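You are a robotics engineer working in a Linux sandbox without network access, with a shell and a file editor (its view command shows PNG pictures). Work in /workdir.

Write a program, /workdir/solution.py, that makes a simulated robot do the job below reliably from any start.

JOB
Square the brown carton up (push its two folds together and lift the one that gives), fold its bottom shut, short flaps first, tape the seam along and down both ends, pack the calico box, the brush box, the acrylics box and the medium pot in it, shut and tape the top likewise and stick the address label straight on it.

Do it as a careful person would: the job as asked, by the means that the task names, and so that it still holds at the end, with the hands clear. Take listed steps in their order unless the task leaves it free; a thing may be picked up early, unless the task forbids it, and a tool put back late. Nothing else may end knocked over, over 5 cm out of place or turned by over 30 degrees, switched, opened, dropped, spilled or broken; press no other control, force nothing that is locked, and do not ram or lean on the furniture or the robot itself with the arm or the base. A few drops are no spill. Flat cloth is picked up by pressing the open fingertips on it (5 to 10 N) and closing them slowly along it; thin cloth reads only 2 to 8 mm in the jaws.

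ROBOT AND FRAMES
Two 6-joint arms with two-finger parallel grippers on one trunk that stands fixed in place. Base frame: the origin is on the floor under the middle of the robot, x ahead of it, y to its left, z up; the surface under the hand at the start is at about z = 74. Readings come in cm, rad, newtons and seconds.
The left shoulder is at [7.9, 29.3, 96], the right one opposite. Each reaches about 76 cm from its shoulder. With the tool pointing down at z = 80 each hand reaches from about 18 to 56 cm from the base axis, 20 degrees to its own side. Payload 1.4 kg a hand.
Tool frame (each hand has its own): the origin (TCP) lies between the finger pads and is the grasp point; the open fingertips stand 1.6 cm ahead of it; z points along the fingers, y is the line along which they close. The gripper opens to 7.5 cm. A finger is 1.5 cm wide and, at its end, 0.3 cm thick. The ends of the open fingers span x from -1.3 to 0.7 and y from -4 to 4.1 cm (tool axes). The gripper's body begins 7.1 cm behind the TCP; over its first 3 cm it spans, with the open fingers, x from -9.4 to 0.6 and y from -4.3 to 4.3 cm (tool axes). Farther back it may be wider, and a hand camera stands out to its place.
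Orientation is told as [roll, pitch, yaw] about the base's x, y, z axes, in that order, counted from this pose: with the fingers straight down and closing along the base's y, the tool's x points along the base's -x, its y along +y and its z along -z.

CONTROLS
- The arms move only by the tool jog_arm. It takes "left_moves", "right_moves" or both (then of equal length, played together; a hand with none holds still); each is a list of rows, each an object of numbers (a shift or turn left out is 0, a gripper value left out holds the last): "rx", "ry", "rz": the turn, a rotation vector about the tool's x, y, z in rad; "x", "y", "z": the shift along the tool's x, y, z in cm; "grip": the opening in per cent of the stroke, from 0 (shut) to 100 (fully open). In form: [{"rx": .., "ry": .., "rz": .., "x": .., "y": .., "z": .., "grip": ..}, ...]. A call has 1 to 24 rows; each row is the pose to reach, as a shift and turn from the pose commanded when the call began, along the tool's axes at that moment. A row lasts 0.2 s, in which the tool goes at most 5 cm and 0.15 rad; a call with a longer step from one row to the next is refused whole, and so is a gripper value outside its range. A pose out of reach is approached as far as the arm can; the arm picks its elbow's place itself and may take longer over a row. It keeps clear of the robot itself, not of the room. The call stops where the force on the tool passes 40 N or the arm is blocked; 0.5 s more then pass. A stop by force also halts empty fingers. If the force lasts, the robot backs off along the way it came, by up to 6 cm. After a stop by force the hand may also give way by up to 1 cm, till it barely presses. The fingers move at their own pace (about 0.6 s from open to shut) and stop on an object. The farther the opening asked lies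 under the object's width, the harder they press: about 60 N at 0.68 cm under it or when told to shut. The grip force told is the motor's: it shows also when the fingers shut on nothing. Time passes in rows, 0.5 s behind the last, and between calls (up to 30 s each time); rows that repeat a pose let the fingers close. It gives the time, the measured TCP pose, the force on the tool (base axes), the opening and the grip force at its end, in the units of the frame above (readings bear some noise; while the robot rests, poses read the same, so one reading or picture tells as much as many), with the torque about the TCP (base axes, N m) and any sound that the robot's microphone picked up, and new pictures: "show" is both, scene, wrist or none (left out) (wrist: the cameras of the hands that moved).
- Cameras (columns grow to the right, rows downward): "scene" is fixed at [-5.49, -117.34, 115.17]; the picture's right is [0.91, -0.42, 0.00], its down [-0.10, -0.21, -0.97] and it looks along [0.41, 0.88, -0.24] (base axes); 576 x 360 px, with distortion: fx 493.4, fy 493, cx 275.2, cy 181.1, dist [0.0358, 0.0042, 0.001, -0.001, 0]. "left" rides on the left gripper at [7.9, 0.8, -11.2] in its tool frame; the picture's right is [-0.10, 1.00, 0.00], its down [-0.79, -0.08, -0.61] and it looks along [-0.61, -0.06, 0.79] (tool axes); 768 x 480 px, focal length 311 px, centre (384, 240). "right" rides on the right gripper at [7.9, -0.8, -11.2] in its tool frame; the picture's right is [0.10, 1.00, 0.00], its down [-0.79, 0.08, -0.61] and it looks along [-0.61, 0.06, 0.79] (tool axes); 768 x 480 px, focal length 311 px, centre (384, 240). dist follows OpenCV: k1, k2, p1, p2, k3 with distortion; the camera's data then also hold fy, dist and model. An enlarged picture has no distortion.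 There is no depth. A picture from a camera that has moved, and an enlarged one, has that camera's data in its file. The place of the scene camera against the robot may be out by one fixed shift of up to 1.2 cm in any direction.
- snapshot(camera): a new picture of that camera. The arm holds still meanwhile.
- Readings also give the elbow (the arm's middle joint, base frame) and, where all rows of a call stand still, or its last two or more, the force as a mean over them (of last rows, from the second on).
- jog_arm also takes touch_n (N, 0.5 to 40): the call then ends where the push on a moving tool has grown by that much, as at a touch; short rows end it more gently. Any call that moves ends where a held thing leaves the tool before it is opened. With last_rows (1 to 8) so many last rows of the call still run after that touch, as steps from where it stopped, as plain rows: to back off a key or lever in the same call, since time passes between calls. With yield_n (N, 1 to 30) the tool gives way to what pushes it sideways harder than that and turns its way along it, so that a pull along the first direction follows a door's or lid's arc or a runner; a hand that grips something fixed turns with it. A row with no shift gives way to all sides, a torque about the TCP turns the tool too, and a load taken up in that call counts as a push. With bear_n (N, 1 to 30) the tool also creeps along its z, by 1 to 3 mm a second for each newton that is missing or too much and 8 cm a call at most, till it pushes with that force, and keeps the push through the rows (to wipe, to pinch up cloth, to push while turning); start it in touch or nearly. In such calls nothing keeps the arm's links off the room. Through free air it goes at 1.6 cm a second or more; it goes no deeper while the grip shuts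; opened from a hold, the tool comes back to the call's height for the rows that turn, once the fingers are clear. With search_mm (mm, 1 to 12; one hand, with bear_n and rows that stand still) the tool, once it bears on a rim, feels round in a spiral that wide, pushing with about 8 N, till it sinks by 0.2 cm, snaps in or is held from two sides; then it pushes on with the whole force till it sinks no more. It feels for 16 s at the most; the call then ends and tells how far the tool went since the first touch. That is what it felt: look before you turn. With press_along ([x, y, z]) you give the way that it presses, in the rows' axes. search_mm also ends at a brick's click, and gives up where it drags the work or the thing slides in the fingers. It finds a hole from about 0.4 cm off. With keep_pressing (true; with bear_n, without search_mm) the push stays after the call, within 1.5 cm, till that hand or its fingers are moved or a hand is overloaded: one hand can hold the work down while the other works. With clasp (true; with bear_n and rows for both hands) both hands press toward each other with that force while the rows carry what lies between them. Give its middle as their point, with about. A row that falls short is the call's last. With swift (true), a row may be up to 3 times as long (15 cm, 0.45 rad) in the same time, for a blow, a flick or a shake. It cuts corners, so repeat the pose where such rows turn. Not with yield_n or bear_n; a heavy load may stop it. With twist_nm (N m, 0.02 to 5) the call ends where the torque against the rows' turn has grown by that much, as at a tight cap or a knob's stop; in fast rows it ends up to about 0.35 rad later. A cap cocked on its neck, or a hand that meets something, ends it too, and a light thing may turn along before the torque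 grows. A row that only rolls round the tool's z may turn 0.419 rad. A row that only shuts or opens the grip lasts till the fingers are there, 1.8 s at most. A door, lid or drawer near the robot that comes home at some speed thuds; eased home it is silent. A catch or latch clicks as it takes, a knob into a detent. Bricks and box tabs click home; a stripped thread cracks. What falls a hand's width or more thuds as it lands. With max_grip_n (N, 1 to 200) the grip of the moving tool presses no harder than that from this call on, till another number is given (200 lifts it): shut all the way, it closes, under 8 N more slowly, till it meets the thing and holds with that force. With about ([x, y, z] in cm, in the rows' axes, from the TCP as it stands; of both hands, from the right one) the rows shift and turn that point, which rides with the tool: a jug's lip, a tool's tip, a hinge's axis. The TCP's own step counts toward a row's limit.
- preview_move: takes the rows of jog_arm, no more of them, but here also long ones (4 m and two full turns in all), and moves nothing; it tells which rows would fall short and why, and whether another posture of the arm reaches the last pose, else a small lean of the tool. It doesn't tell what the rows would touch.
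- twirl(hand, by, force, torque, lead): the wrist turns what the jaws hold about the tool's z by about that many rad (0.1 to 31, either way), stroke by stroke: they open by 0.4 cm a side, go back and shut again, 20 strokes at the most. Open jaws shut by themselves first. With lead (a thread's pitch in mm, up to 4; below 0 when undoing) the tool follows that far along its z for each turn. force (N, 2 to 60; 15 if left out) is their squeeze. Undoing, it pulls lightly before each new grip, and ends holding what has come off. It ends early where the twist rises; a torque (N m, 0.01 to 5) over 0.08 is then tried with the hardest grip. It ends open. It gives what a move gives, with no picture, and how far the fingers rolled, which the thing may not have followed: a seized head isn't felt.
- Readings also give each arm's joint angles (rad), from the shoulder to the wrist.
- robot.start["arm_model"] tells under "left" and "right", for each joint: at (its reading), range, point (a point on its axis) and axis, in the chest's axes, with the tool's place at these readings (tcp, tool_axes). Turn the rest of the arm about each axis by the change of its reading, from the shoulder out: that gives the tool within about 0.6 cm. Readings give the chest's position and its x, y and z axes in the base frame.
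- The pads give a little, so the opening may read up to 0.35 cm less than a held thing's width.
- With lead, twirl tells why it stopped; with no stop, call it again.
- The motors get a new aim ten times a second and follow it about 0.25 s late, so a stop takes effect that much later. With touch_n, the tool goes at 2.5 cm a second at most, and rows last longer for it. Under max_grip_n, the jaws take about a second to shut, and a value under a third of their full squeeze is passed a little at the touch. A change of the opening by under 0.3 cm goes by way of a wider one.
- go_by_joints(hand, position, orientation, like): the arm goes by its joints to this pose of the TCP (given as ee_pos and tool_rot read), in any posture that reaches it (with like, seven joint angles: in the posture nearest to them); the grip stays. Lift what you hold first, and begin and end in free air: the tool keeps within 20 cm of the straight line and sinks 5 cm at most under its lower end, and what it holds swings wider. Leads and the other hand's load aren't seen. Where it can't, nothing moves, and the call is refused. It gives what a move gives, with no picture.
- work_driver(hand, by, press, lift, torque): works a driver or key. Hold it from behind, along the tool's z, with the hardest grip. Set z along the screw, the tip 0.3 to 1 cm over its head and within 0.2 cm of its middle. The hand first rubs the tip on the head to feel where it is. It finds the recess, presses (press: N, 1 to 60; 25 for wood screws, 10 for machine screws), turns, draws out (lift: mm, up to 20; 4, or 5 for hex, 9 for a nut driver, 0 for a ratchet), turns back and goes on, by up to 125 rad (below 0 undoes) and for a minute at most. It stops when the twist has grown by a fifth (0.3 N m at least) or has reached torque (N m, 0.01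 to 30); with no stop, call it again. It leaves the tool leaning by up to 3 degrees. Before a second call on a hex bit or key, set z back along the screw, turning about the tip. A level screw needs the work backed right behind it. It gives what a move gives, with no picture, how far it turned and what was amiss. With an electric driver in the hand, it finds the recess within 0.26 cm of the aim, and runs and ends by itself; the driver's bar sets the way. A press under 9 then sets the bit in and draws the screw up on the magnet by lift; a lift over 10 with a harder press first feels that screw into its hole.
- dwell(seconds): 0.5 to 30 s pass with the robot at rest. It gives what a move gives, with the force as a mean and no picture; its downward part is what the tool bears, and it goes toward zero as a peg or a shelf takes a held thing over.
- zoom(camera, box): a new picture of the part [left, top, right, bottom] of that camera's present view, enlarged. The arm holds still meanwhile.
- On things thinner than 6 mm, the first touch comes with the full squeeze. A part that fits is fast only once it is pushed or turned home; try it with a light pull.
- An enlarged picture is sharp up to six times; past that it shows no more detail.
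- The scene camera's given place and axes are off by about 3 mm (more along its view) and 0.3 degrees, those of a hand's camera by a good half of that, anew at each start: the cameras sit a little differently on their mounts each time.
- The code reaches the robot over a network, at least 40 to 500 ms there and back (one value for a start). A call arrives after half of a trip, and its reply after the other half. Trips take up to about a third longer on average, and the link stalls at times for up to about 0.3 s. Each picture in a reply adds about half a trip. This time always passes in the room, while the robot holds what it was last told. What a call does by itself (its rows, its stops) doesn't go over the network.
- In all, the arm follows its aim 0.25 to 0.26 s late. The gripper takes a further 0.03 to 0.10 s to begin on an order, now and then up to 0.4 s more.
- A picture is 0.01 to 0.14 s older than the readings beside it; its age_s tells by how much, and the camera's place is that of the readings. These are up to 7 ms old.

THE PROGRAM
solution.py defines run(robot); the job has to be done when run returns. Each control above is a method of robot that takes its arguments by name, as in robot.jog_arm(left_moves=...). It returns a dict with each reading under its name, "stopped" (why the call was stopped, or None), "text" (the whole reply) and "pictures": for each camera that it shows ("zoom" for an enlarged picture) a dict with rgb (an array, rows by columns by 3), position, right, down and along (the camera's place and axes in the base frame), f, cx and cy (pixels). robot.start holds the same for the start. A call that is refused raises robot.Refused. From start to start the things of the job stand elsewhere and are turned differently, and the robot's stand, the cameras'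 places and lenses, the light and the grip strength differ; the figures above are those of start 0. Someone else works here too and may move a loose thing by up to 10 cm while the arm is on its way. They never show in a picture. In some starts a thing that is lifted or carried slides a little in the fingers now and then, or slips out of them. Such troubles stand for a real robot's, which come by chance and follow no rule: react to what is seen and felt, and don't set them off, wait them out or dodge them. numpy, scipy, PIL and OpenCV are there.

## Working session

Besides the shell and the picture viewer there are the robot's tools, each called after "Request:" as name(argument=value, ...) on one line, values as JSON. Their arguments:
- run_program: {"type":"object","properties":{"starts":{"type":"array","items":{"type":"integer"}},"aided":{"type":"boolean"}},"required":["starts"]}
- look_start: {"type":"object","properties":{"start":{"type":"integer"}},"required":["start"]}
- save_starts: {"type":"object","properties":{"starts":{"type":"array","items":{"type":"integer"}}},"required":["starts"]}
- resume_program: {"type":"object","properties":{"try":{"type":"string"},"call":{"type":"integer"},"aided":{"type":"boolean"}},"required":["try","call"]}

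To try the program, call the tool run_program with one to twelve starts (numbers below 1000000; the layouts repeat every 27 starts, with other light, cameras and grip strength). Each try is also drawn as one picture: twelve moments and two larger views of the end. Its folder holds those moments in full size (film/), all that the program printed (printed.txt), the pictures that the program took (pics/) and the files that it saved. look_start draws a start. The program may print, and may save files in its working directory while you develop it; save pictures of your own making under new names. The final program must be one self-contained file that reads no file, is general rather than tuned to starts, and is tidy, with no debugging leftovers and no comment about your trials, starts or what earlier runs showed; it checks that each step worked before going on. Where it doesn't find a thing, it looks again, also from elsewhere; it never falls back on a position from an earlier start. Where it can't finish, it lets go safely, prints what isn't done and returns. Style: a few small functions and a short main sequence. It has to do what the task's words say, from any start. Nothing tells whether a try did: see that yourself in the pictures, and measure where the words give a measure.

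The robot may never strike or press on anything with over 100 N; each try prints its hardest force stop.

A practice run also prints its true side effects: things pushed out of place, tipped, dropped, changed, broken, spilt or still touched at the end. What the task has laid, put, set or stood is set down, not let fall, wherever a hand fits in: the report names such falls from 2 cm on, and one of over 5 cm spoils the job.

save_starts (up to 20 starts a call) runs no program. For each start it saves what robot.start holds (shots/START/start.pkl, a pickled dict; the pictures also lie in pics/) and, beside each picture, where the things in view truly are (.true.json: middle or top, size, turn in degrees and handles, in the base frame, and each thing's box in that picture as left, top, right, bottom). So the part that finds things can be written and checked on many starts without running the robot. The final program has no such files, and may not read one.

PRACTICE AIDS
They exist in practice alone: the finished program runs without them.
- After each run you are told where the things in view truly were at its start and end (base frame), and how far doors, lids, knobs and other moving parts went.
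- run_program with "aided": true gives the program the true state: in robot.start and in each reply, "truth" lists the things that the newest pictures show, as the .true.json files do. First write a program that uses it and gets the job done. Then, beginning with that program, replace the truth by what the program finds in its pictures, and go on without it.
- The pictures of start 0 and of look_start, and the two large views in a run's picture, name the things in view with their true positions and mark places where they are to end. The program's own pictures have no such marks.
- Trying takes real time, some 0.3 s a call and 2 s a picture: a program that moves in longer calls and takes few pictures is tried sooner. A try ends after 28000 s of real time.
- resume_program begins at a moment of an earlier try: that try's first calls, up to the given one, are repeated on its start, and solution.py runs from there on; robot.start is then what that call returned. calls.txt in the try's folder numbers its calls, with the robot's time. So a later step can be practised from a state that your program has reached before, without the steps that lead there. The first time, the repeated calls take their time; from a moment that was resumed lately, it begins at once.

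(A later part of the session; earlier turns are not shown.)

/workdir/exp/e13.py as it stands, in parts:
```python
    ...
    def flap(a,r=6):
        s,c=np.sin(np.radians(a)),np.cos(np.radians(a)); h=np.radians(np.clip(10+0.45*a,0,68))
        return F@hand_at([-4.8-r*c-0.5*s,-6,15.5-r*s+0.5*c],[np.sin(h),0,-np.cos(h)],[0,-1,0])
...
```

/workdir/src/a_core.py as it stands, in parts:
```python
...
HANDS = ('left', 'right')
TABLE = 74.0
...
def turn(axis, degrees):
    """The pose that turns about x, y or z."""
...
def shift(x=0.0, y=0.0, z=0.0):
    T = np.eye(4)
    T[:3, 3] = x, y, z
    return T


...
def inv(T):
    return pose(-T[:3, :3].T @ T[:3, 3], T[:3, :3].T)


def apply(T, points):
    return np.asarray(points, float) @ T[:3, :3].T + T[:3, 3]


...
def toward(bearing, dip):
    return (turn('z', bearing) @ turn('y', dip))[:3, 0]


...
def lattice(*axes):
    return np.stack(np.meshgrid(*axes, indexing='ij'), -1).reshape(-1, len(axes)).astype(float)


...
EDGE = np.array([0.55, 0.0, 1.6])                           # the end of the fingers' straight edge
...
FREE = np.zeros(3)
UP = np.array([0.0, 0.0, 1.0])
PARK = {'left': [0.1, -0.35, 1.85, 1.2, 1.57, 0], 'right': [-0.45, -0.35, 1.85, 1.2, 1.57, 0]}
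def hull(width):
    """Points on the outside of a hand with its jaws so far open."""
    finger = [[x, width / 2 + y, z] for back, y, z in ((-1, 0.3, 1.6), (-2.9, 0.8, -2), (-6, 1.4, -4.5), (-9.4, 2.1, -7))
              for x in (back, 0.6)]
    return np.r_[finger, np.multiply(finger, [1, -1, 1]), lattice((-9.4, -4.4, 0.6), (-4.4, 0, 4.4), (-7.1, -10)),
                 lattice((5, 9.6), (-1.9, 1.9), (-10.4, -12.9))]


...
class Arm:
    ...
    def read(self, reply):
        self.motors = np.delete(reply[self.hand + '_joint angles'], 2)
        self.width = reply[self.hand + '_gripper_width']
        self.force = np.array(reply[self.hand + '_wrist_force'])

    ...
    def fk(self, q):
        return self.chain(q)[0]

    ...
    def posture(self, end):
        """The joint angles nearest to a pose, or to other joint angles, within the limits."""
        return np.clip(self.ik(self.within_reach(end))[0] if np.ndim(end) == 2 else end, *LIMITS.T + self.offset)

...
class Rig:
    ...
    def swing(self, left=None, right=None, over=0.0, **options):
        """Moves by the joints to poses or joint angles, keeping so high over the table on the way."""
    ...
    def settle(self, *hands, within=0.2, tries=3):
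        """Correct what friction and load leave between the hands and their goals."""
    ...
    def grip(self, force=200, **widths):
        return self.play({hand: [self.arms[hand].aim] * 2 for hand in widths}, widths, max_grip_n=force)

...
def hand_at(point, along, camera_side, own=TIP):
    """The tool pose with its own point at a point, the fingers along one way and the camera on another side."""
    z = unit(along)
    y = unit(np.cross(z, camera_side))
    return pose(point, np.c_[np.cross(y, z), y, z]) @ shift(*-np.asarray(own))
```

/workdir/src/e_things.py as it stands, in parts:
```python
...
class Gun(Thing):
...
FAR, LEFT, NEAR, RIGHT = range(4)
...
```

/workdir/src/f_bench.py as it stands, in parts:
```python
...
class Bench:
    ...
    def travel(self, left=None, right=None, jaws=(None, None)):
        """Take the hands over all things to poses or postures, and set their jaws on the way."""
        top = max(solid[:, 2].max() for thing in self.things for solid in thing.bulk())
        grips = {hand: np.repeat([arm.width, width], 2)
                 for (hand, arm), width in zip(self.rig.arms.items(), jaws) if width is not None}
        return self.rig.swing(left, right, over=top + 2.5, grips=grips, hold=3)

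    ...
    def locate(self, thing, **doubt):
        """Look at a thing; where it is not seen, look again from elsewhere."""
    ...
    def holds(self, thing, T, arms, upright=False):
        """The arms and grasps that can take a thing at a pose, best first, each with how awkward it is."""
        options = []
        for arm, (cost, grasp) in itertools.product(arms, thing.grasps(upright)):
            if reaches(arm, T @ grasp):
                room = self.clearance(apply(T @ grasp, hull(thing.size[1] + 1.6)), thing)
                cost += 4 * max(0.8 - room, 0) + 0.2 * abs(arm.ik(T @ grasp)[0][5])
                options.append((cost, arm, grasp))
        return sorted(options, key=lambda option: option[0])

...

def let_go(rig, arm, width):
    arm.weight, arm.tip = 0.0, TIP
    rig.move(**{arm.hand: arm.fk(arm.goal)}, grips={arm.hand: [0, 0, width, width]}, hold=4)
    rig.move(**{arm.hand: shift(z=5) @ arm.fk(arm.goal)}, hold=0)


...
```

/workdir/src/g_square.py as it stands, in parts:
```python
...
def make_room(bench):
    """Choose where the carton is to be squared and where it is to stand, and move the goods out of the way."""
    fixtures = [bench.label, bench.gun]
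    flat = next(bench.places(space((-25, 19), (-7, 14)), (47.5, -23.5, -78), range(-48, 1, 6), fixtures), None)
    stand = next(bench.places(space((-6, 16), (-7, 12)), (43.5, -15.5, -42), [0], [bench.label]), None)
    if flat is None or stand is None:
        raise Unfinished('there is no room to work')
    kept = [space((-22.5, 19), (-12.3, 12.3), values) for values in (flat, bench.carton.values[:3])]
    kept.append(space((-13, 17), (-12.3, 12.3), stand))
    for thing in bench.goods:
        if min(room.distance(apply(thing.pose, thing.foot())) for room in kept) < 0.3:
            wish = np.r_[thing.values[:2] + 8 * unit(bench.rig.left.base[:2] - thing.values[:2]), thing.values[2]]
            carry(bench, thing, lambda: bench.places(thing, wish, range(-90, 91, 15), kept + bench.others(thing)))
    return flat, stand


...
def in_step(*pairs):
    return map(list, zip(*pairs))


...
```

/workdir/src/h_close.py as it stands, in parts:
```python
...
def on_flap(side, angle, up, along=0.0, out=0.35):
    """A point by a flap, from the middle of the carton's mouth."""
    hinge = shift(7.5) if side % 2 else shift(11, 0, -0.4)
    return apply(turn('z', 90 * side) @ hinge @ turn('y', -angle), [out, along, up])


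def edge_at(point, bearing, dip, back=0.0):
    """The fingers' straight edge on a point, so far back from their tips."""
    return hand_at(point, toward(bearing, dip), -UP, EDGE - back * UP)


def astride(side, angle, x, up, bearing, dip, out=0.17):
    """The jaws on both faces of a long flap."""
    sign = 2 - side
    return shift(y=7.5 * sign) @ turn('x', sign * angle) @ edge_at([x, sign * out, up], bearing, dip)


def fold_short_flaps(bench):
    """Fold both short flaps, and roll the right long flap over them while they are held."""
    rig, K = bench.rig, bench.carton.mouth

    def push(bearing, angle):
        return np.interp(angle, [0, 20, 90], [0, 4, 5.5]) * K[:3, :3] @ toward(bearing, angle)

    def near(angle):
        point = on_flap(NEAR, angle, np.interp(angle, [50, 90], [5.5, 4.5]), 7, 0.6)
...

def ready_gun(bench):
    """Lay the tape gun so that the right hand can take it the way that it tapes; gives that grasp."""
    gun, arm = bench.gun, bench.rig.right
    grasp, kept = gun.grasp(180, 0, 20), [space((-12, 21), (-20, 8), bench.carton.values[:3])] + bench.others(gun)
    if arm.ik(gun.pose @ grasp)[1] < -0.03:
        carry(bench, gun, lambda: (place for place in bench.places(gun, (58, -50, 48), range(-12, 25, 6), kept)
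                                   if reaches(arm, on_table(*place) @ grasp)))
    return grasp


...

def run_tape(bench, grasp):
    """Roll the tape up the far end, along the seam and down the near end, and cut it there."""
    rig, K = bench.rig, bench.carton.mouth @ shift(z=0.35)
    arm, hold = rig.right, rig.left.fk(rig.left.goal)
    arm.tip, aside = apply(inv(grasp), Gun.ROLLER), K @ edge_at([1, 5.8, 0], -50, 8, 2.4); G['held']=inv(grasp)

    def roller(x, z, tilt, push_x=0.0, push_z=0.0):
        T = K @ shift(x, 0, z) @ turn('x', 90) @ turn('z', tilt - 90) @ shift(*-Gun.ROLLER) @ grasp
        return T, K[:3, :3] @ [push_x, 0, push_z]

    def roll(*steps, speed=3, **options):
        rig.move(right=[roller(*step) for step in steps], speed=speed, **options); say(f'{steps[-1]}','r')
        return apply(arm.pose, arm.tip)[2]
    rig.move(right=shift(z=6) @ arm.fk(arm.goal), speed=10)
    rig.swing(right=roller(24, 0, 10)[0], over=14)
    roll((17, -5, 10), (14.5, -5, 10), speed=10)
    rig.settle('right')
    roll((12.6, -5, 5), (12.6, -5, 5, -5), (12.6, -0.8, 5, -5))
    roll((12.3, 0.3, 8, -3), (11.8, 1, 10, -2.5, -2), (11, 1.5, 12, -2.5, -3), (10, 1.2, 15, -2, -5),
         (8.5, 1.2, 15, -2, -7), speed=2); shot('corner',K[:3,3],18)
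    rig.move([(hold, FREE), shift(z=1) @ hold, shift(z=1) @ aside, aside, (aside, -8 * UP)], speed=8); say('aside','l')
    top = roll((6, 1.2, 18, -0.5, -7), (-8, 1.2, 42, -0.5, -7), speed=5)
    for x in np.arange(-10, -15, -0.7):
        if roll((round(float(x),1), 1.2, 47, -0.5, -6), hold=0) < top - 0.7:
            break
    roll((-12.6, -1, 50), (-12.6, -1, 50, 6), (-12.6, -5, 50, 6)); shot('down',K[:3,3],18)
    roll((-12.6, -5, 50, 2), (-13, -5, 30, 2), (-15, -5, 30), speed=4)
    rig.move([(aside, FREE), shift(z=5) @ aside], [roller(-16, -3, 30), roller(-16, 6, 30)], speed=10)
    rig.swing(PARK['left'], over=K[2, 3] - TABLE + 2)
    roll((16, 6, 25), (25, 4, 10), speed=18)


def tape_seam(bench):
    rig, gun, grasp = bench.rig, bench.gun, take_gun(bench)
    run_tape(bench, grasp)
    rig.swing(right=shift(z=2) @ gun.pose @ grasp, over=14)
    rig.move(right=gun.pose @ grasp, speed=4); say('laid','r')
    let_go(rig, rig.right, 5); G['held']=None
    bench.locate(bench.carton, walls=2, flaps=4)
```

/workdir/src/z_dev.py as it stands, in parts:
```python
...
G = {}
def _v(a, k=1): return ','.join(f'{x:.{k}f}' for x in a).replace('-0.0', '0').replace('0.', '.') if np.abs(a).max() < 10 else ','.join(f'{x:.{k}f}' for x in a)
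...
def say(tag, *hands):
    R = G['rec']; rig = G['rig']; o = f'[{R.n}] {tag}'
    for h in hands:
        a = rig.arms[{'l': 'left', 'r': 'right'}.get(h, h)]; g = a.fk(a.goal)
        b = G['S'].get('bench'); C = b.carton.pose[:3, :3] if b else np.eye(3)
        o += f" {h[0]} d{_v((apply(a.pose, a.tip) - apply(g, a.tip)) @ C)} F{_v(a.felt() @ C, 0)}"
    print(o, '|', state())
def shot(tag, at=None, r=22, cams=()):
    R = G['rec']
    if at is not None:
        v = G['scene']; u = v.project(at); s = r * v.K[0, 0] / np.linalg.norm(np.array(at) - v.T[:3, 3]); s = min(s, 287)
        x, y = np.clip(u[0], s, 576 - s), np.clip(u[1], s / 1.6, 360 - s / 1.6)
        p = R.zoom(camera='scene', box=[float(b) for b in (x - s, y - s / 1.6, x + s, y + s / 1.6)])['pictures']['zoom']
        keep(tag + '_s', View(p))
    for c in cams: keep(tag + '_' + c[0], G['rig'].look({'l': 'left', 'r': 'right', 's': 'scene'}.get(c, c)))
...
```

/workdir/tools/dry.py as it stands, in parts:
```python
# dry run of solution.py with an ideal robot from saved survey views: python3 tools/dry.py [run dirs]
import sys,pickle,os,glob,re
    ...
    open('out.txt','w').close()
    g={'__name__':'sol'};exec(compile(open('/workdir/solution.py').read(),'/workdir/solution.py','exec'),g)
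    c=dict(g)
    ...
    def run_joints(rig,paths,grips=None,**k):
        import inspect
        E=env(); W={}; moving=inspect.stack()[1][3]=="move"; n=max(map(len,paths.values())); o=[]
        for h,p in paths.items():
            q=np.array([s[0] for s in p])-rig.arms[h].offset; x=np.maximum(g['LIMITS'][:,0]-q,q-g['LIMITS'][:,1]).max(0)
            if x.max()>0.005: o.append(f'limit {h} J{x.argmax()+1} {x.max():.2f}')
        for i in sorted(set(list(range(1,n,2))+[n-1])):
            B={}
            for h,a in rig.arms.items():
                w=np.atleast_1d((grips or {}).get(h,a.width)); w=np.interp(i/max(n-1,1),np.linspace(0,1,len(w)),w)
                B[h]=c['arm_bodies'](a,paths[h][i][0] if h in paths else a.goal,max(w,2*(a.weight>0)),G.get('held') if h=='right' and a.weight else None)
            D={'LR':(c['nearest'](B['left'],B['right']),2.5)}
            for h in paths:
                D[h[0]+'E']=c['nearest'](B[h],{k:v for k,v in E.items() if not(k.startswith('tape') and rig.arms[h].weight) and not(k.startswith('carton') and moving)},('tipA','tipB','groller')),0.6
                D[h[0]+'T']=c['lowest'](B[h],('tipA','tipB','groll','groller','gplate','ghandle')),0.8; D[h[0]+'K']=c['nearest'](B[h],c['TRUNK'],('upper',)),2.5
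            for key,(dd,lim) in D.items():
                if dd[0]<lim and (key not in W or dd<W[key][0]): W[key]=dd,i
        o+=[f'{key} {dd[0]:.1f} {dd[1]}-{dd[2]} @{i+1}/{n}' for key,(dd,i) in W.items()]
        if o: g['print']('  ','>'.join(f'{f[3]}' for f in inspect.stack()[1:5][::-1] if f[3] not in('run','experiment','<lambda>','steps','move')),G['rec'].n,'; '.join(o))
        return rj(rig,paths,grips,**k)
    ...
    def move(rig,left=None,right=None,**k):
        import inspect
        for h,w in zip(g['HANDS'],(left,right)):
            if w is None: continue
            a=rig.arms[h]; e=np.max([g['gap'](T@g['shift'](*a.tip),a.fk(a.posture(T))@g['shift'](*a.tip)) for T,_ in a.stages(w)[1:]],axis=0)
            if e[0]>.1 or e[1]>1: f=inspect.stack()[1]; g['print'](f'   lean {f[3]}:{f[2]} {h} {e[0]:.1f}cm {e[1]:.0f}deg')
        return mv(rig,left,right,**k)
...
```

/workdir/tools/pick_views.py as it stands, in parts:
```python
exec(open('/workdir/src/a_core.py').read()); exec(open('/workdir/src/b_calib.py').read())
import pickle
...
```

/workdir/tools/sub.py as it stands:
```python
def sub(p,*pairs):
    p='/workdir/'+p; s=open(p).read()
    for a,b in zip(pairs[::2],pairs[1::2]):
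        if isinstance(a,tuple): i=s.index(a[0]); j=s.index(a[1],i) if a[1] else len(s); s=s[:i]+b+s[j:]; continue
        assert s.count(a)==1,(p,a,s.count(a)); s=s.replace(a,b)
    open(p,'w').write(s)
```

View /workdir/tmp/a.png

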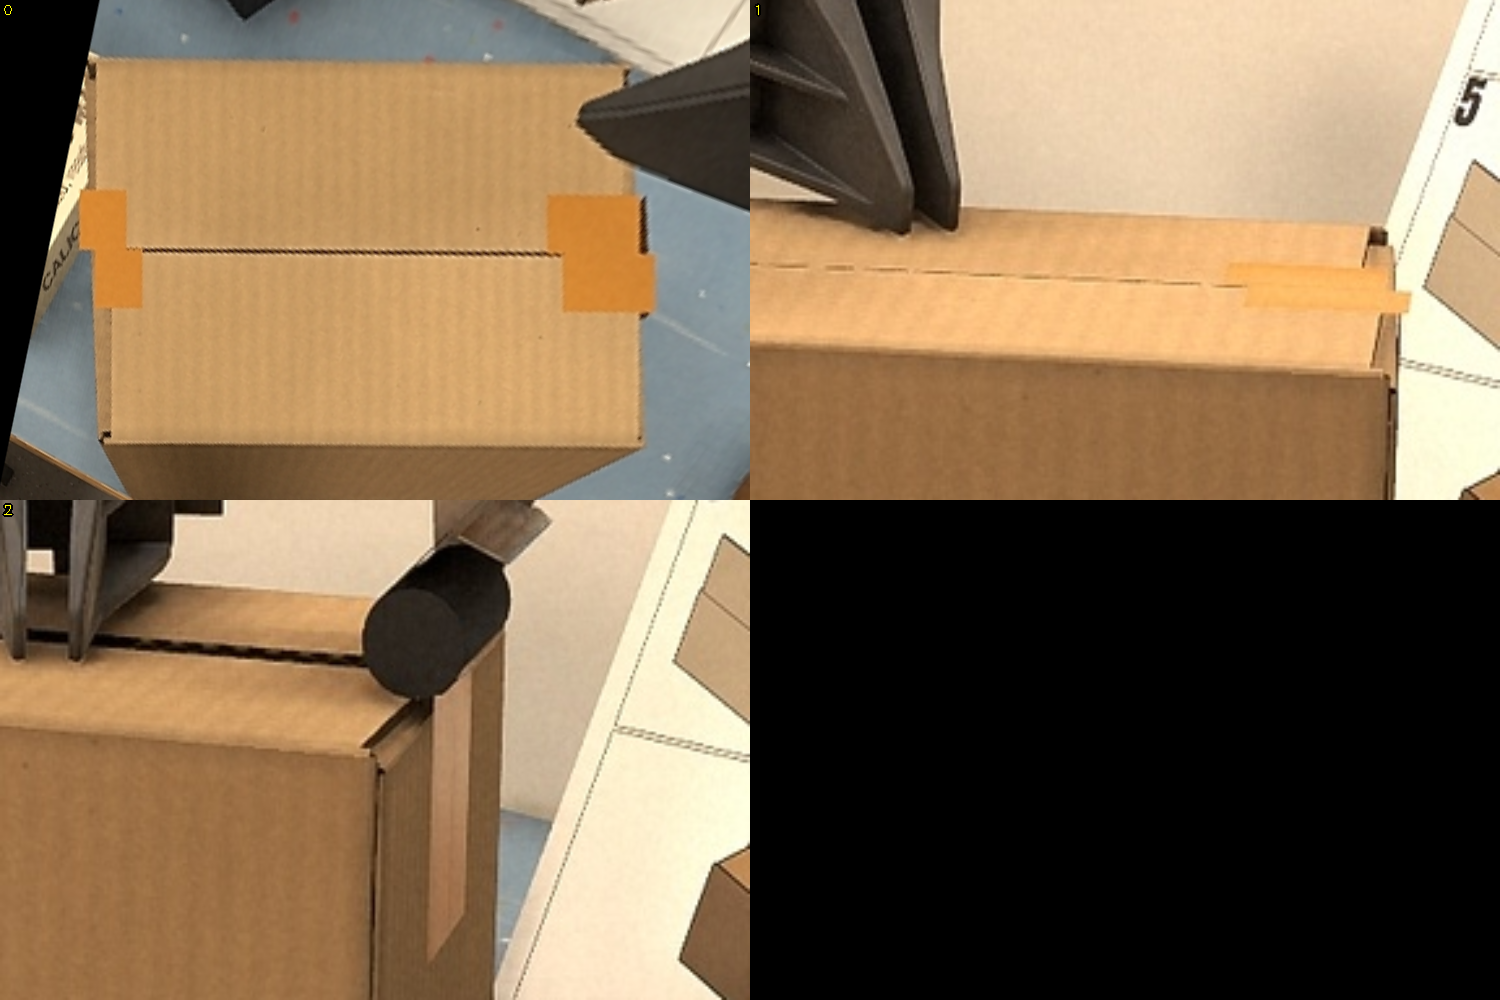

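```bash
cd /workdir && python3 - <<'E'
exec(open('tools/sub.py').read())
sub('src/h_close.py',("def fold_short_flaps","def ready_gun"),'''def pressing(K, side, angle, along, out=0.5, force=None):
    """The right fingertips, nearly upright, on a flap, and their push against its spring."""
    T = hand_at(on_flap(side, angle, 5.5, along, out), toward(70, 82), [-1, -0.5, 0], EDGE)
    return K @ T, against(K, side, angle, force) * (out < 1)


def against(K, side, angle, force=None):
    return (force or np.interp(angle, [0, 20, 90], [0, 4, 5.5])) * K[:3, :3] @ toward(90 * side + 180, angle)


def fold_short_flaps(bench):
    """Fold both short flaps and hold them, with the left jaws astride the right long flap."""
    rig, K = bench.rig, bench.carton.mouth

    def near(angle):
        point = on_flap(NEAR, angle, np.interp(angle, [50, 90], [5.5, 4.5]), 7, 0.6)
        return K @ edge_at(point, 5, 30), against(K, NEAR, angle)
    bench.travel(near(-25)[0], pressing(K, FAR, -25, -3)[0], jaws=(7.5, 0))
    rig.settle(*HANDS, tries=1)
    rig.move(*in_step(*((near(a), pressing(K, FAR, min(a, 70), -3)) for a in range(-5, 96, 10))), speed=6); say('short','l','r')
    steps = [(50, -3, 1), (30, -3, 2), (30, 3.5, 2), (32, 3.5, 1)] + [(a, 3.5) for a in range(47, 98, 10)]
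    rig.move(right=[pressing(K, FAR, *step) for step in steps], speed=8); say('far','l','r')


def fold_right_flap(bench):
    """Roll the right long flap over the short ones with the left jaws, and hold it shut with the right hand."""
    rig, K = bench.rig, bench.carton.mouth

    def roll(angle, press=0, bearing=22):
        return K @ astride(RIGHT, angle, -6.5, np.interp(angle, [30, 70], [-0.2, 1.2]), bearing, 30, -0.43), -press * UP
    rig.move([roll(0, 5, 8), roll(0, 4)], speed=5, grips=dict(left=[7.5, 1.7])); say('shut','l')
    for a0 in (20,40,55,70): rig.move([roll(a, 4) for a in range(a0-10, a0+1, 5)], speed=7); say(f'roll{a0}','l')
    shot('roll',K[:3,3])
    rig.move(right=[pressing(K, FAR, 90, 3.5, out) for out in (1, 7.5)]
             + [pressing(K, RIGHT, 55, 5.5, out) for out in (4, 1, 0.5)], speed=10); say('took','r'); shot('took',K[:3,3])
    rig.move([roll(60), roll(50), K @ astride(RIGHT, 50, -8, 3, 12, 30), K @ astride(RIGHT, 50, -14, 5, 10, 30)],
             grips=dict(left=[1.7, 2.5, 2.5, 2.5]), speed=8); say('off','r')
    rig.move(right=[pressing(K, RIGHT, a, 5.5, force=a / 8) for a in (65, 75, 85, 90)], speed=6); say('first','r')
    bench.carton.values[4:8] = 90, 0, 90, 90


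def fold_left_flap(bench):
    """Crease the left long flap in a pinch, then lay the left fingers across both long flaps."""
    rig, K = bench.rig, bench.carton.mouth

    def pinch(angle, x=-7.5):
        return K @ astride(LEFT, angle, x, 4.5, 0, 20)

    def bar(angle, press=0, above=0):
        bearing = np.interp(angle, [35, 80], [-50, -72])
        return K @ edge_at(on_flap(LEFT, angle, 7.5) + above * UP, bearing, 8, 2.4), -press * UP
    bench.travel(pinch(0, -14.5), jaws=(5, None))
    rig.move(pinch(0), speed=10)
    rig.grip(25, left=0); say(f'pinch {rig.left.width}','l')
    rig.move([pinch(a) for a in range(5, 76, 5)], speed=8, hold=9); say('75','l','r'); shot('75',K[:3,3])
    rig.move([pinch(a) for a in range(70, 34, -5)], speed=8, grips=dict(left=[0.8, 1.5, 4]))
    rig.move([pinch(35, -14), shift(z=6) @ K @ astride(LEFT, 10, -14, 5, -20, 15), bar(33, 0, 3), bar(33, 0, 1)],
             grips=dict(left=[4, 4, 1])); say('pre')
    rig.move([bar(45)] + [bar(a, 5 + 3 * (a > 70)) for a in range(50, 91, 10)], speed=6); say('90','l','r')
    rig.move(right=lift_off(rig.right, 4)); say('held','l')
    bench.carton.values[4:8] = 90


def fold_shut(bench):
    fold_short_flaps(bench)
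    for step in (fold_right_flap, fold_left_flap):
        step(bench)
        bench.locate(bench.carton, walls=2, flaps=8)


''',("def run_tape","def tape_seam"),'''def run_tape(bench, grasp):
    """Roll the tape up the far end, along the seam and down the near end, and cut it there."""
    rig, K = bench.rig, bench.carton.mouth @ shift(z=0.35)
    arm, bar, brace = rig.right, rig.left.fk(rig.left.goal), K @ edge_at([1, 3, 0], -50, 40)
    arm.tip = apply(inv(grasp), Gun.ROLLER); G['held']=inv(grasp)

    def roller(x, z, tilt, push_x=0.0, push_z=0.0):
        T = K @ shift(x, 0, z) @ turn('x', 90) @ turn('z', tilt - 90) @ shift(*-Gun.ROLLER) @ grasp
        return T, K[:3, :3] @ [push_x, 0, push_z]

    def roll(*steps, held=None, speed=3, **options):
        """Take the roller through steps while the left hand pushes back; gives the roller's x and z."""
        way = [roller(*step) for step in steps]
        left = None if held is None else [(held, rig.left.push * UP - [0.6, 0.6, 0] * push) for _, push in way]
        rig.move(left, way, speed=speed, **options); say(_v(steps[-1]),'r')
        return apply(inv(K) @ arm.pose, arm.tip)[::2]
    rig.move(right=lift_off(arm, 6), speed=10)
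    rig.swing(right=shift(*-8 * K[:3, 1]) @ roller(24, 0, 10)[0], over=14)
    roll((17, -5, 10), (14.5, -5, 10), speed=10)
    rig.settle('right')
    wall = roll((12.6, -5, 5), (12.6, -5, 5, -5), (12.6, -1.2, 5, -5), held=bar)[0]
    roll((wall, -1, 5), (wall, 2.3, 8), (wall - 2.6, 2.3, 12), held=bar)
    rig.settle('right', within=0.1, tries=2)
    top = roll((wall - 2.6, 1.2, 12), (wall - 2.6, 1.2, 12, 0, -7))[1]; shot('corner',K[:3,3],18)
    roll((5.5, top, 18, 0, -7))
    rig.move(lift_off(rig.left, 2) + [shift(*5 * K[:3, 1] + 3 * UP) @ brace]); say('aside')
    top = roll((-7, top, 42, -0.5, -7), speed=5)[1]
    rig.move([shift(z=2) @ brace, brace, (brace, -13 * UP)], speed=8); say('brace','l')
    for x in np.arange(-9.5, -15, -0.8):
        at, height = roll((x, top, 47, -0.5, -6), hold=0)
        if height < top - 0.7:
            break
    wall = at - 0.3
    roll((wall - 0.7, top - 1.5, 50), (wall - 0.7, top - 2.8, 50), hold=2)
    roll((wall, top - 2.8, 50, 6), (wall, top - 6.2, 50, 6), held=brace); shot('down',K[:3,3],18)
    roll((wall, -5, 50, 2), (wall - 0.4, -5, 30, 2), (wall - 2.4, -5, 30), held=brace, speed=4)
    rig.move(lift_off(rig.left, 5), [roller(wall - 3, z, 30) for z in (-3, 6)], speed=10)
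    rig.swing(PARK['left'], over=K[2, 3] - TABLE + 2)
    roll((16, 6, 25), (24, 4, 10), speed=18)
    rig.move(right=shift(*-8 * K[:3, 1]) @ roller(24, 0, 10)[0])


''')
sub('src/f_bench.py',"def let_go(",'''def lift_off(arm, height):
    """The way that eases a hand's push and raises it."""
    return [(shift(z=z) @ arm.fk(arm.goal), FREE) for z in (0, height)]


def let_go(''',"shift(z=5) @ arm.fk(arm.goal)}, hold=0)","lift_off(arm, 5)}, hold=0)")
sub('tools/dry.py',"('tipA','tipB','groller')),0.6","('tipA','tipB')),(3 if G.get('held') is not None and h=='right' else 0.6)")
E
./go end runs/065_start0/ck_ready.pkl
```

```text
06:31:34
## dry resume
   lean fold_short_flaps:1160 right 0.0cm 9deg
   lean fold_short_flaps:1162 right 0.0cm 16deg
   fold_shut>fold_right_flap 87 LR 2.3 j5-elbow @5/5
   lean fold_right_flap:1174 right 0.0cm 13deg
   fold_shut>fold_left_flap 104 LR 1.4 tipB-body @14/15
   fold_shut>fold_left_flap 105 LR 1.8 tipA-body @2/13
   lean fold_left_flap:1200 right 0.0cm 3deg
-- fold
   tape_seam>run_tape>swing 116 rE -0.9 groller-carton0 @10/16
   run_tape>roll 124 LR 2.3 finA-groll @11/11
   lean run_tape:1258 left 0.0cm 4deg
   tape_seam>run_tape 125 LR 2.0 finA-groll @6/11
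   run_tape>roll 126 LR 1.6 body-gplate @6/21
   lean run_tape:1260 left 0.0cm 1deg
   tape_seam>run_tape 127 LR -0.3 body-groll @4/13
   run_tape>roll 128 LR 0.5 body-groll @2/7
   run_tape>roll 134 rK 2.4 motor-trunk @2/2
   run_tape>roll 135 rK 0.6 motor-trunk @6/8; LR 2.4 elbow-gplate @6/8
   run_tape>roll 136 LR 2.5 elbow-gplate @2/9; rK 1.0 motor-trunk @2/9
   run_tape>roll 137 rK 1.2 motor-trunk @2/14
   lean run_tape:1269 left 0.0cm 4deg
   lean roll:1247 right 0.0cm 3deg
   tape_seam>swing 142 rE -1.0 groller-carton0 @6/16
   tape_seam>let_go 145 rE -1.0 finA-tape 0 @1/1
   tape_seam>let_go 146 rE 1.5 finA-tape 0 @2/3
-- tape
   turn_carton>quarter_turn>travel>swing 158 lK 1.8 j4-beam @15/15
   turn_carton>quarter_turn 160 lK 2.4 j4-beam @2/7
-- over
   pack>carry 173 rE 0.5 finA-calic0 @2/2
   carry>let_go 174 rE 0.5 finA-calic0 @1/1
   take>visit>travel>swing 176 rE -0.0 finB-carton7 @8/8
   lean lower_in:1301 right 0.0cm 1deg
   lean lower_in:1305 right 0.0cm 1deg
   take>visit>travel>swing 196 rE -0.1 finB-carton4 @10/10
   lean lower_in:1301 right 0.0cm 1deg
   lean lower_in:1305 right 0.0cm 1deg
   pack_goods>pack>carry>swing 212 lE 0.3 j5-carton4 @6/6
   lean lower_in:1301 right 0.0cm 1deg
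   lean lower_in:1305 right 0.0cm 1deg
   lean lower_in:1301 right 0.0cm 1deg
   lean lower_in:1305 right 0.0cm 1deg
-- pack
   lean fold_short_flaps:1160 right 0.0cm 1deg
   lean fold_short_flaps:1162 right 0.0cm 9deg
   fold_shut>fold_right_flap 252 LR 2.1 j5-upper @5/5
   lean fold_right_flap:1174 right 0.0cm 4deg
   locate>visit>travel>swing 260 LR 2.4 finA-elbow @13/13
   fold_shut>fold_left_flap 270 LR 1.4 tipB-body @14/15
   fold_shut>fold_left_flap 271 LR 1.8 tipA-body @2/13
-- fold2
   tape_seam>run_tape>swing 282 rE -0.6 groller-carton10 @10/16
   run_tape>roll 290 LR 2.2 finA-groll @12/12
   lean run_tape:1258 left 0.0cm 1deg
   tape_seam>run_tape 291 LR 2.0 finA-groll @6/11
   run_tape>roll 292 LR 1.6 body-gplate @6/21
   tape_seam>run_tape 293 LR -0.2 body-groll @6/13
   run_tape>roll 294 LR 0.5 body-groll @2/7
   run_tape>roll 300 LR 2.4 elbow-ghandle @2/2
   run_tape>roll 301 LR 2.2 elbow-ghandle @4/8; rK 1.0 motor-trunk @6/8
   run_tape>roll 302 LR 2.3 upper-ghandle @4/9; rK 1.5 motor-trunk @2/9
   run_tape>roll 303 LR 2.5 upper-ghandle @2/14; rK 1.6 motor-trunk @2/14
   tape_seam>swing 308 rE -1.0 groller-carton10 @6/16
   tape_seam>let_go 311 rE -1.0 finA-tape 0 @1/1
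   tape_seam>let_go 312 rE 1.5 finA-tape 0 @2/3
-- tape2
-- label
   carry>let_go 340 rE -0.8 finA-tape 1 @1/1
   carry>let_go 341 rE 0.6 finA-tape 1 @2/3
-- back
-- end
end 343 calls 638 s real 10 cpu 10
```

```bash
cd /workdir && python3 - <<'E'
exec(open('tools/sub.py').read())
sub('tools/dry.py',"open('/workdir/solution.py').read()","open('/workdir/solution.py').read().replace('np.arange(-9.5, -15, -0.8)','np.arange(-9.9, -12.4, -0.8)')")
sub('src/a_core.py',"(-10.4, -12.9))]","(-10.4, -12.9)), lattice((-8, -1), (-3.5, 3.5), (-14, -19))]")
sub('src/f_bench.py',"apply(T @ grasp, hull(thing.size[1] + 1.6)), thing)","apply(T @ grasp, np.r_[hull(thing.size[1] + 1.6), hull(7.5) - 9 * UP]), thing)")
sub('src/g_square.py',"(43.5, -15.5, -42)","(44.3, -15, -42)")
sub('src/h_close.py',"edge_at([1, 3, 0], -50, 40)","edge_at([3.5, 3.5, 0], -50, 40)","roll((-7, top, 42","roll((-8, top, 43",
"    rig.swing(right=shift(*-8 * K[:3, 1]) @ roller(24, 0, 10)[0], over=14)\n","""    clear = arm.posture(shift(z=15) @ arm.fk(arm.goal)) * [1, 1, 1, 1, 1, 0] - [0.2, 0, 0, 0, 0, 0]
    rig.swing(right=clear, hold=0)
    rig.swing(right=roller(24, 4, 10)[0], hold=0)
""","    rig.move(right=shift(*-8 * K[:3, 1]) @ roller(24, 0, 10)[0])\n","    rig.swing(right=clear, hold=0)\n","gun.pose @ grasp, over=14)","gun.pose @ grasp, over=21)")
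E
./go end runs/065_start0/ck_ready.pkl | grep -v "1deg\|let_go"
```

```text
06:32:07
## dry resume
   lean fold_short_flaps:1160 right 0.0cm 9deg
   lean fold_short_flaps:1162 right 0.0cm 16deg
   fold_shut>fold_right_flap 87 LR 2.3 j5-elbow @5/5
   lean fold_right_flap:1174 right 0.0cm 13deg
   fold_shut>fold_left_flap 104 LR 1.4 tipB-body @14/15
   fold_shut>fold_left_flap 105 LR 1.8 tipA-body @2/13
   lean fold_left_flap:1200 right 0.0cm 3deg
-- fold
   run_tape>roll 124 LR 2.3 finA-groll @11/11
   lean run_tape:1260 left 0.0cm 10deg
   tape_seam>run_tape 125 LR 1.2 tipA-gplate @8/11
   run_tape>roll 126 LR 1.7 body-groll @16/22
   lean run_tape:1262 left 0.0cm 7deg
   tape_seam>run_tape 127 LR 1.4 body-groll @4/13
   run_tape>roll 128 LR 2.5 body-groll @2/6
   run_tape>roll 132 rK 2.4 motor-trunk @8/8
   lean roll:1247 left 0.0cm 6deg
   lean roll:1247 left 0.0cm 6deg
   lean run_tape:1271 left 0.0cm 4deg
   lean roll:1247 right 0.0cm 3deg
-- tape
   turn_carton>quarter_turn>travel>swing 154 lK 1.8 j4-beam @15/15
   turn_carton>quarter_turn 156 lK 2.4 j4-beam @2/7
-- over
   pack>carry 169 rE 0.5 finA-calic0 @2/2
   take>visit>travel>swing 172 rE -0.0 finB-carton7 @8/8
   take>visit>travel>swing 192 rE -0.1 finB-carton4 @10/10
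   pack_goods>pack>carry>swing 208 lE 0.3 j5-carton4 @6/6
-- pack
   lean fold_short_flaps:1162 right 0.0cm 9deg
   fold_shut>fold_right_flap 248 LR 2.1 j5-upper @5/5
   lean fold_right_flap:1174 right 0.0cm 4deg
   locate>visit>travel>swing 256 LR 2.4 finA-elbow @13/13
   fold_shut>fold_left_flap 266 LR 1.4 tipB-body @14/15
   fold_shut>fold_left_flap 267 LR 1.8 tipA-body @2/13
-- fold2
   run_tape>roll 286 LR 2.2 finA-groll @12/12
   lean run_tape:1260 left 0.0cm 7deg
   tape_seam>run_tape 287 LR 1.2 tipA-gplate @8/11
   run_tape>roll 288 LR 1.7 body-gplate @4/22
   lean run_tape:1262 left 0.0cm 4deg
   tape_seam>run_tape 289 LR 1.7 body-groll @4/13
   run_tape>roll 294 LR 2.4 elbow-ghandle @8/8
   lean roll:1247 left 0.0cm 3deg
   run_tape>roll 295 LR 2.4 elbow-ghandle @2/9
   lean roll:1247 left 0.0cm 3deg
   run_tape>roll 296 LR 2.5 upper-ghandle @2/14
   lean run_tape:1271 left 0.0cm 3deg
-- tape2
-- label
-- back
-- end
end 335 calls 629 s real 11 cpu 11
```

```bash
cd /workdir && sed -i 's/lift_off(rig.left, 2) + \[shift(\*5 \* K\[:3, 1\] + 3 \* UP) @ brace\]/lift_off(rig.left, 2) + [K @ edge_at([x, 7, 2], -50, dip) for x, dip in ((0, 20), (3.5, 40))]/' src/h_close.py && ./go tape runs/065_start0/ck_ready.pkl | grep "LR 1"
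```

```text
   fold_shut>fold_left_flap 104 LR 1.4 tipB-body @14/15
   fold_shut>fold_left_flap 105 LR 1.8 tipA-body @2/13
   tape_seam>run_tape 127 LR 1.5 body-groll @4/12
```

Request:
resume_program(try="065_start0", call=84, aided=true)

```text
start 0: the program ran to its end; ended at 372 s after 73 calls; force stops 0; side effects: none; picture: runs/068_start0/film.png
truly, at the start (base frame, cm): brown carton middle [52.0, -15.9, 74.2], turned -97.0 degrees; calico box middle [40.8, 2.0, 75.8], turned 14.0 degrees; brown carton inside top [47.8, -15.3, 81.8], turned -97.0 degrees; brush box middle [42.7, 11.3, 75.0], turned 22.0 degrees; acrylics box middle [30.5, 20.4, 75.7], turned 176.0 degrees; medium pot middle [58.1, 25.1, 75.9], turned -75.0 degrees; address label middle [61.5, 11.3, 81.5], turned -99.0 degrees; brown carton front bottom flap middle [43.4, -14.8, 74.2], turned to 0.0 degrees (shut 90.0, open 0.0); brown carton back bottom flap middle [41.5, -29.6, 75.1], turned to 0.0 degrees (shut 90.0, open 0.0); brown carton left bottom flap middle [44.3, -11.3, 74.8], turned to 0.0 degrees (shut 90.0, open 0.0); brown carton right bottom flap middle [41.5, -33.2, 74.4], turned to -0.0 degrees (shut 90.0, open 0.0); brown carton back wall middle [50.1, -30.7, 75.1], turned to 178.0 degrees (shut 90.0, open 0.0); brown carton left wall middle [52.5, -12.4, 74.8], turned to 2.0 degrees (shut 90.0, open 0.0); brown carton right wall middle [49.7, -34.2, 74.4], turned to 2.0 degrees (shut 90.0, open 0.0); brown carton front top flap middle [60.6, -17.0, 74.2], turned to 0.0 degrees (shut 90.0, open 0.0); brown carton back top flap middle [58.7, -31.8, 75.1], turned to 0.0 degrees (shut 90.0, open 0.0)
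truly, at the end (base frame, cm): brown carton middle [42.7, -23.3, 86.4], turned -35.0 degrees; calico box middle [41.3, 5.0, 75.8], turned 15.0 degrees; brown carton inside top [47.1, -17.0, 90.6], turned -35.0 degrees; brush box middle [42.6, 11.5, 75.0], turned 21.0 degrees; acrylics box middle [30.5, 20.4, 75.7], turned 176.0 degrees; address label middle [61.5, 11.3, 81.5], turned -99.0 degrees; brown carton front bottom flap middle [44.3, -21.1, 94.0], turned to 44.2 degrees (shut 90.0, open 0.0); brown carton left bottom flap middle [41.1, -12.9, 91.0], turned to 87.3 degrees (shut 90.0, open 0.0); brown carton back bottom flap middle [50.0, -13.3, 93.5], turned to 52.4 degrees (shut 90.0, open 0.0); brown carton right bottom flap middle [53.3, -21.2, 91.0], turned to 87.8 degrees (shut 90.0, open 0.0); brown carton left wall middle [38.0, -10.7, 86.4], turned to 89.0 degrees (shut 90.0, open 0.0); brown carton back wall middle [51.7, -10.8, 86.4], turned to 91.0 degrees (shut 90.0, open 0.0); brown carton right wall middle [56.4, -23.5, 86.4], turned to 89.0 degrees (shut 90.0, open 0.0); brown carton front top flap middle [42.8, -23.3, 77.8], turned to 1.0 degrees (shut 90.0, open 0.0); brown carton left top flap middle [38.0, -10.7, 78.2], turned to 0.0 degrees (shut 90.0, open 0.0); brown carton back top flap middle [51.7, -10.9, 77.8], turned to 0.8 degrees (shut 90.0, open 0.0)
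truly, parts that move: brown carton front bottom flap turns from 90 (shut) to 0 (open) degrees: 0 at the start, -3 to 90.3 on the way, 44.2 at the end; brown carton back bottom flap turns from 90 (shut) to 0 (open) degrees: 0 at the start, -0.5 to 90.3 on the way, 52.4 at the end; brown carton left bottom flap turns from 90 (shut) to 0 (open) degrees: 0 at the start, 0 to 104.5 on the way, 87.3 at the end; brown carton right bottom flap turns from 90 (shut) to 0 (open) degrees: -0 at the start, -0 to 100.3 on the way, 87.8 at the end; brown carton back wall turns from 90 (shut) to 0 (open) degrees: 178 at the start, 89.8 to 178 on the way, 91 at the end; brown carton left wall turns from 90 (shut) to 0 (open) degrees: 2 at the start, 2 to 90.2 on the way, 89 at the end; brown carton right wall turns from 90 (shut) to 0 (open) degrees: 2 at the start, 2 to 90.2 on the way, 89 at the end; brown carton front top flap turns from 90 (shut) to 0 (open) degrees: 0 at the start, -2.1 to 4.8 on the way, 1 at the end
```

```bash
cd /workdir && ./show 3 512 '*[sr]'
```

```text
06:36:51
## runs/068_start0
[87] short l d-.1,.4,-.2 F-0,0,-5 r d1.2,.4,.0 F-2,-0,-3 | C-.2,.3 y-0 t90 W88 F 64 0 96 -0
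[88] far l d-.1,.3,-.3 F-1,0,-5 r d-.6,-.1,-.3 F2,-0,-3 | C-.2,.3 y-0 t90 W88 F 100 0 96 0
[89] shut l d0,-.3,-.1 F0,1,-4 | C-.3,.4 y1 t90 W87 F 100 0 98 -3
   [90] !! stopped in row 4 (left hand): the held thing left the tool; the commanded pose is now the measured one
[91] roll20 l d.3,.1,.4 F9,-1,-11 | C-.1,.7 y1 t90 W88 F 100 0 95 7
[92] roll40 l d.1,.3,.2 F1,-1,-3 | C-.1,1.0 y-0 t90 W89 F 100 0 100 26
[93] roll55 l d-.2,.2,.1 F-7,2,4 | C-.3,1.3 y-2 t90 W89 F 100 0 103 40
[94] roll70 l d-.4,0,0 F-5,3,3 | C-.3,1.4 y-2 t90 W88 F 100 0 104 56
[96] took r d.7,.9,-.4 F-0,1,-1 | C-.3,2.0 y-1 t90 W88 F 86 0 104 57
[98] off r d-.2,1.8,.1 F1,0,-3 | C-1.3,3.5 y3 t90 W87 F 84 0 89 44
[99] first r d-.1,1.4,-.2 F1,-2,-10 | C-1.3,2.8 y3 t90 W87 F 90 -0 90 90
   [100] !! left hand out of reach, approached as far as the arm can: row 24 (row 24: the arm would meet the other arm; short by 1.0 cm and 0.105 rad)
   [101] !! left hand out of reach, approached as far as the arm can: row 1 (row 1: the arm would meet the other arm; short by 1.1 cm and 0.105 rad)
[102] find carton FAILED s0.21 46.1,-15.3,-42.3,90.9 90,0,90,90 err -1.0,-3.0,-2.9,3.5 87 F 90 -0 90 90
   [103] !! stopped in row 1 (left hand): the arm was blocked (forearm on the other arm); the commanded pose is now the measured one
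[104] find carton FAILED s0.23 46.1,-15.3,-42.3,90.9 90,0,90,90 err -1.0,-3.0,-3.1,3.5 87 F 90 -0 90 90
[106] find carton  s0.46 48.0,-11.7,-31.4,81.7 86,14,89,83 err 1.0,.6,8.0,-5.7 87 F 90 -0 90 90
[109] pinch 0.36 l d-.1,-.5,-.5 F-4,1,2 | C-.4,-1.2 y-7 t90 W87 F 90 2 90 90
[110] 75 l d-.5,-.9,-.3 F3,1,0 r d1.2,.9,-.2 F-1,-1,-8 | C.2,-2.1 y-4 t90 W87 F 90 74 90 90
[113] pre | C.2,-1.9 y-4 t90 W87 F 90 39 90 90
[114] 90 l d-.1,.1,.3 F0,-1,-9 r d1.3,.8,-.2 F-1,-1,-8 | C.2,-2.1 y-5 t90 W87 F 90 90 90 90
[115] held l d-.2,.0,.2 F0,-1,-9 | C.2,-2.2 y-4 t90 W87 F 90 90 90 53
[117] find carton  s0.79 46.8,-13.6,-34.8,86.6 90,83,94,79 err -.3,.0,.9,-.8 87 F 90 90 90 53
== checkpoint fold at call 117, 275 s, real 114
[119] find tape g  s0.88 58.7,-47.3,42.2  err .3,.6,-.8 
[125] find tape g FAILED s0.39 58.7,-47.3,42.2  err .0,.8,.2 
[129] 14.5,-5.0,10.0 r d0,-.6,-.8 F-1,-0,2 | C.2,.1 y-1 t90 W87 F 90 90 90 53
   [133] !! heard: rip
[133] 12.6,-1.2,5.0,-5.0 r d.3,.3,1.2 F-5,1,-0 | C.2,.1 y-1 t90 W87 F 90 90 90 53
[134] 10.3,2.3,12.0 r d1.7,-.2,.3 F-1,-1,3 | C.2,.1 y-1 t90 W87 F 90 90 90 51
[137] 10.3,1.2,12.0,0.0,-7.0 r d-2.8,0,-.6 F-1,-1,-3 | C.2,.1 y-1 t90 W87 F 90 90 90 42
[139] 5.5,0.6,18.0,0.0,-7.0 r d-1.9,.2,.0 F-1,-0,-5 | C.2,.1 y-1 t90 W87 F 90 90 90 41
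[140] aside | C.2,.2 y-1 t90 W87 F 90 90 90 41
   [141] !! heard: snap
[141] -8.0,0.6,43.0,-0.5,-7.0 r d-3.2,-.1,-2.1 F1,1,-7 | C1.0,.5 y-1 t90 W88 F 89 54 88 43
   [142] !! stopped in row 13 (left hand): the arm was blocked (hand on something outside); the commanded pose is now the measured one
[142] brace l d.0,.0,.0 F0,0,0 | C2.3,-2.4 y-0 t90 W88 F 90 81 89 44
[143] -9.5,-1.5,47.0,-0.5,-6.0 r d-3.8,-2.3,-6.1 F-2,-2,2 | C2.3,-2.4 y0 t90 W88 F 89 78 88 44
[144] -14.3,-4.3,50.0 r d-1.4,1.3,-.5 F-3,-3,0 | C2.3,-2.4 y0 t90 W88 F 89 76 88 44
[145] -13.6,-7.7,50.0,6.0 r d3.5,-1.5,1.1 F-2,-3,-1 | C2.1,-2.6 y0 t90 W89 F 88 63 87 44
[147] -16.0,-5.0,30.0 r d-2.0,.4,-.4 F-1,-2,1 | C2.2,-2.6 y0 t90 W89 F 88 61 87 44
[150] 24.0,4.0,10.0 r d-2.5,.9,1.8 F1,1,-4 | t90 W89 F 88 52 87 44
[153] laid r d.0,2.1,1.3 F-1,-3,0 | t90 W89 F 88 52 ? 44
[157] find carton  s0.81 47.6,-16.8,-35.3,88.7 90,86,94,78 err .4,.3,-.4,-.3 89 F 88 52 87 44
== checkpoint tape at call 157, 371 s, real 230
end 157 calls 371 s real 230 cpu 5
```

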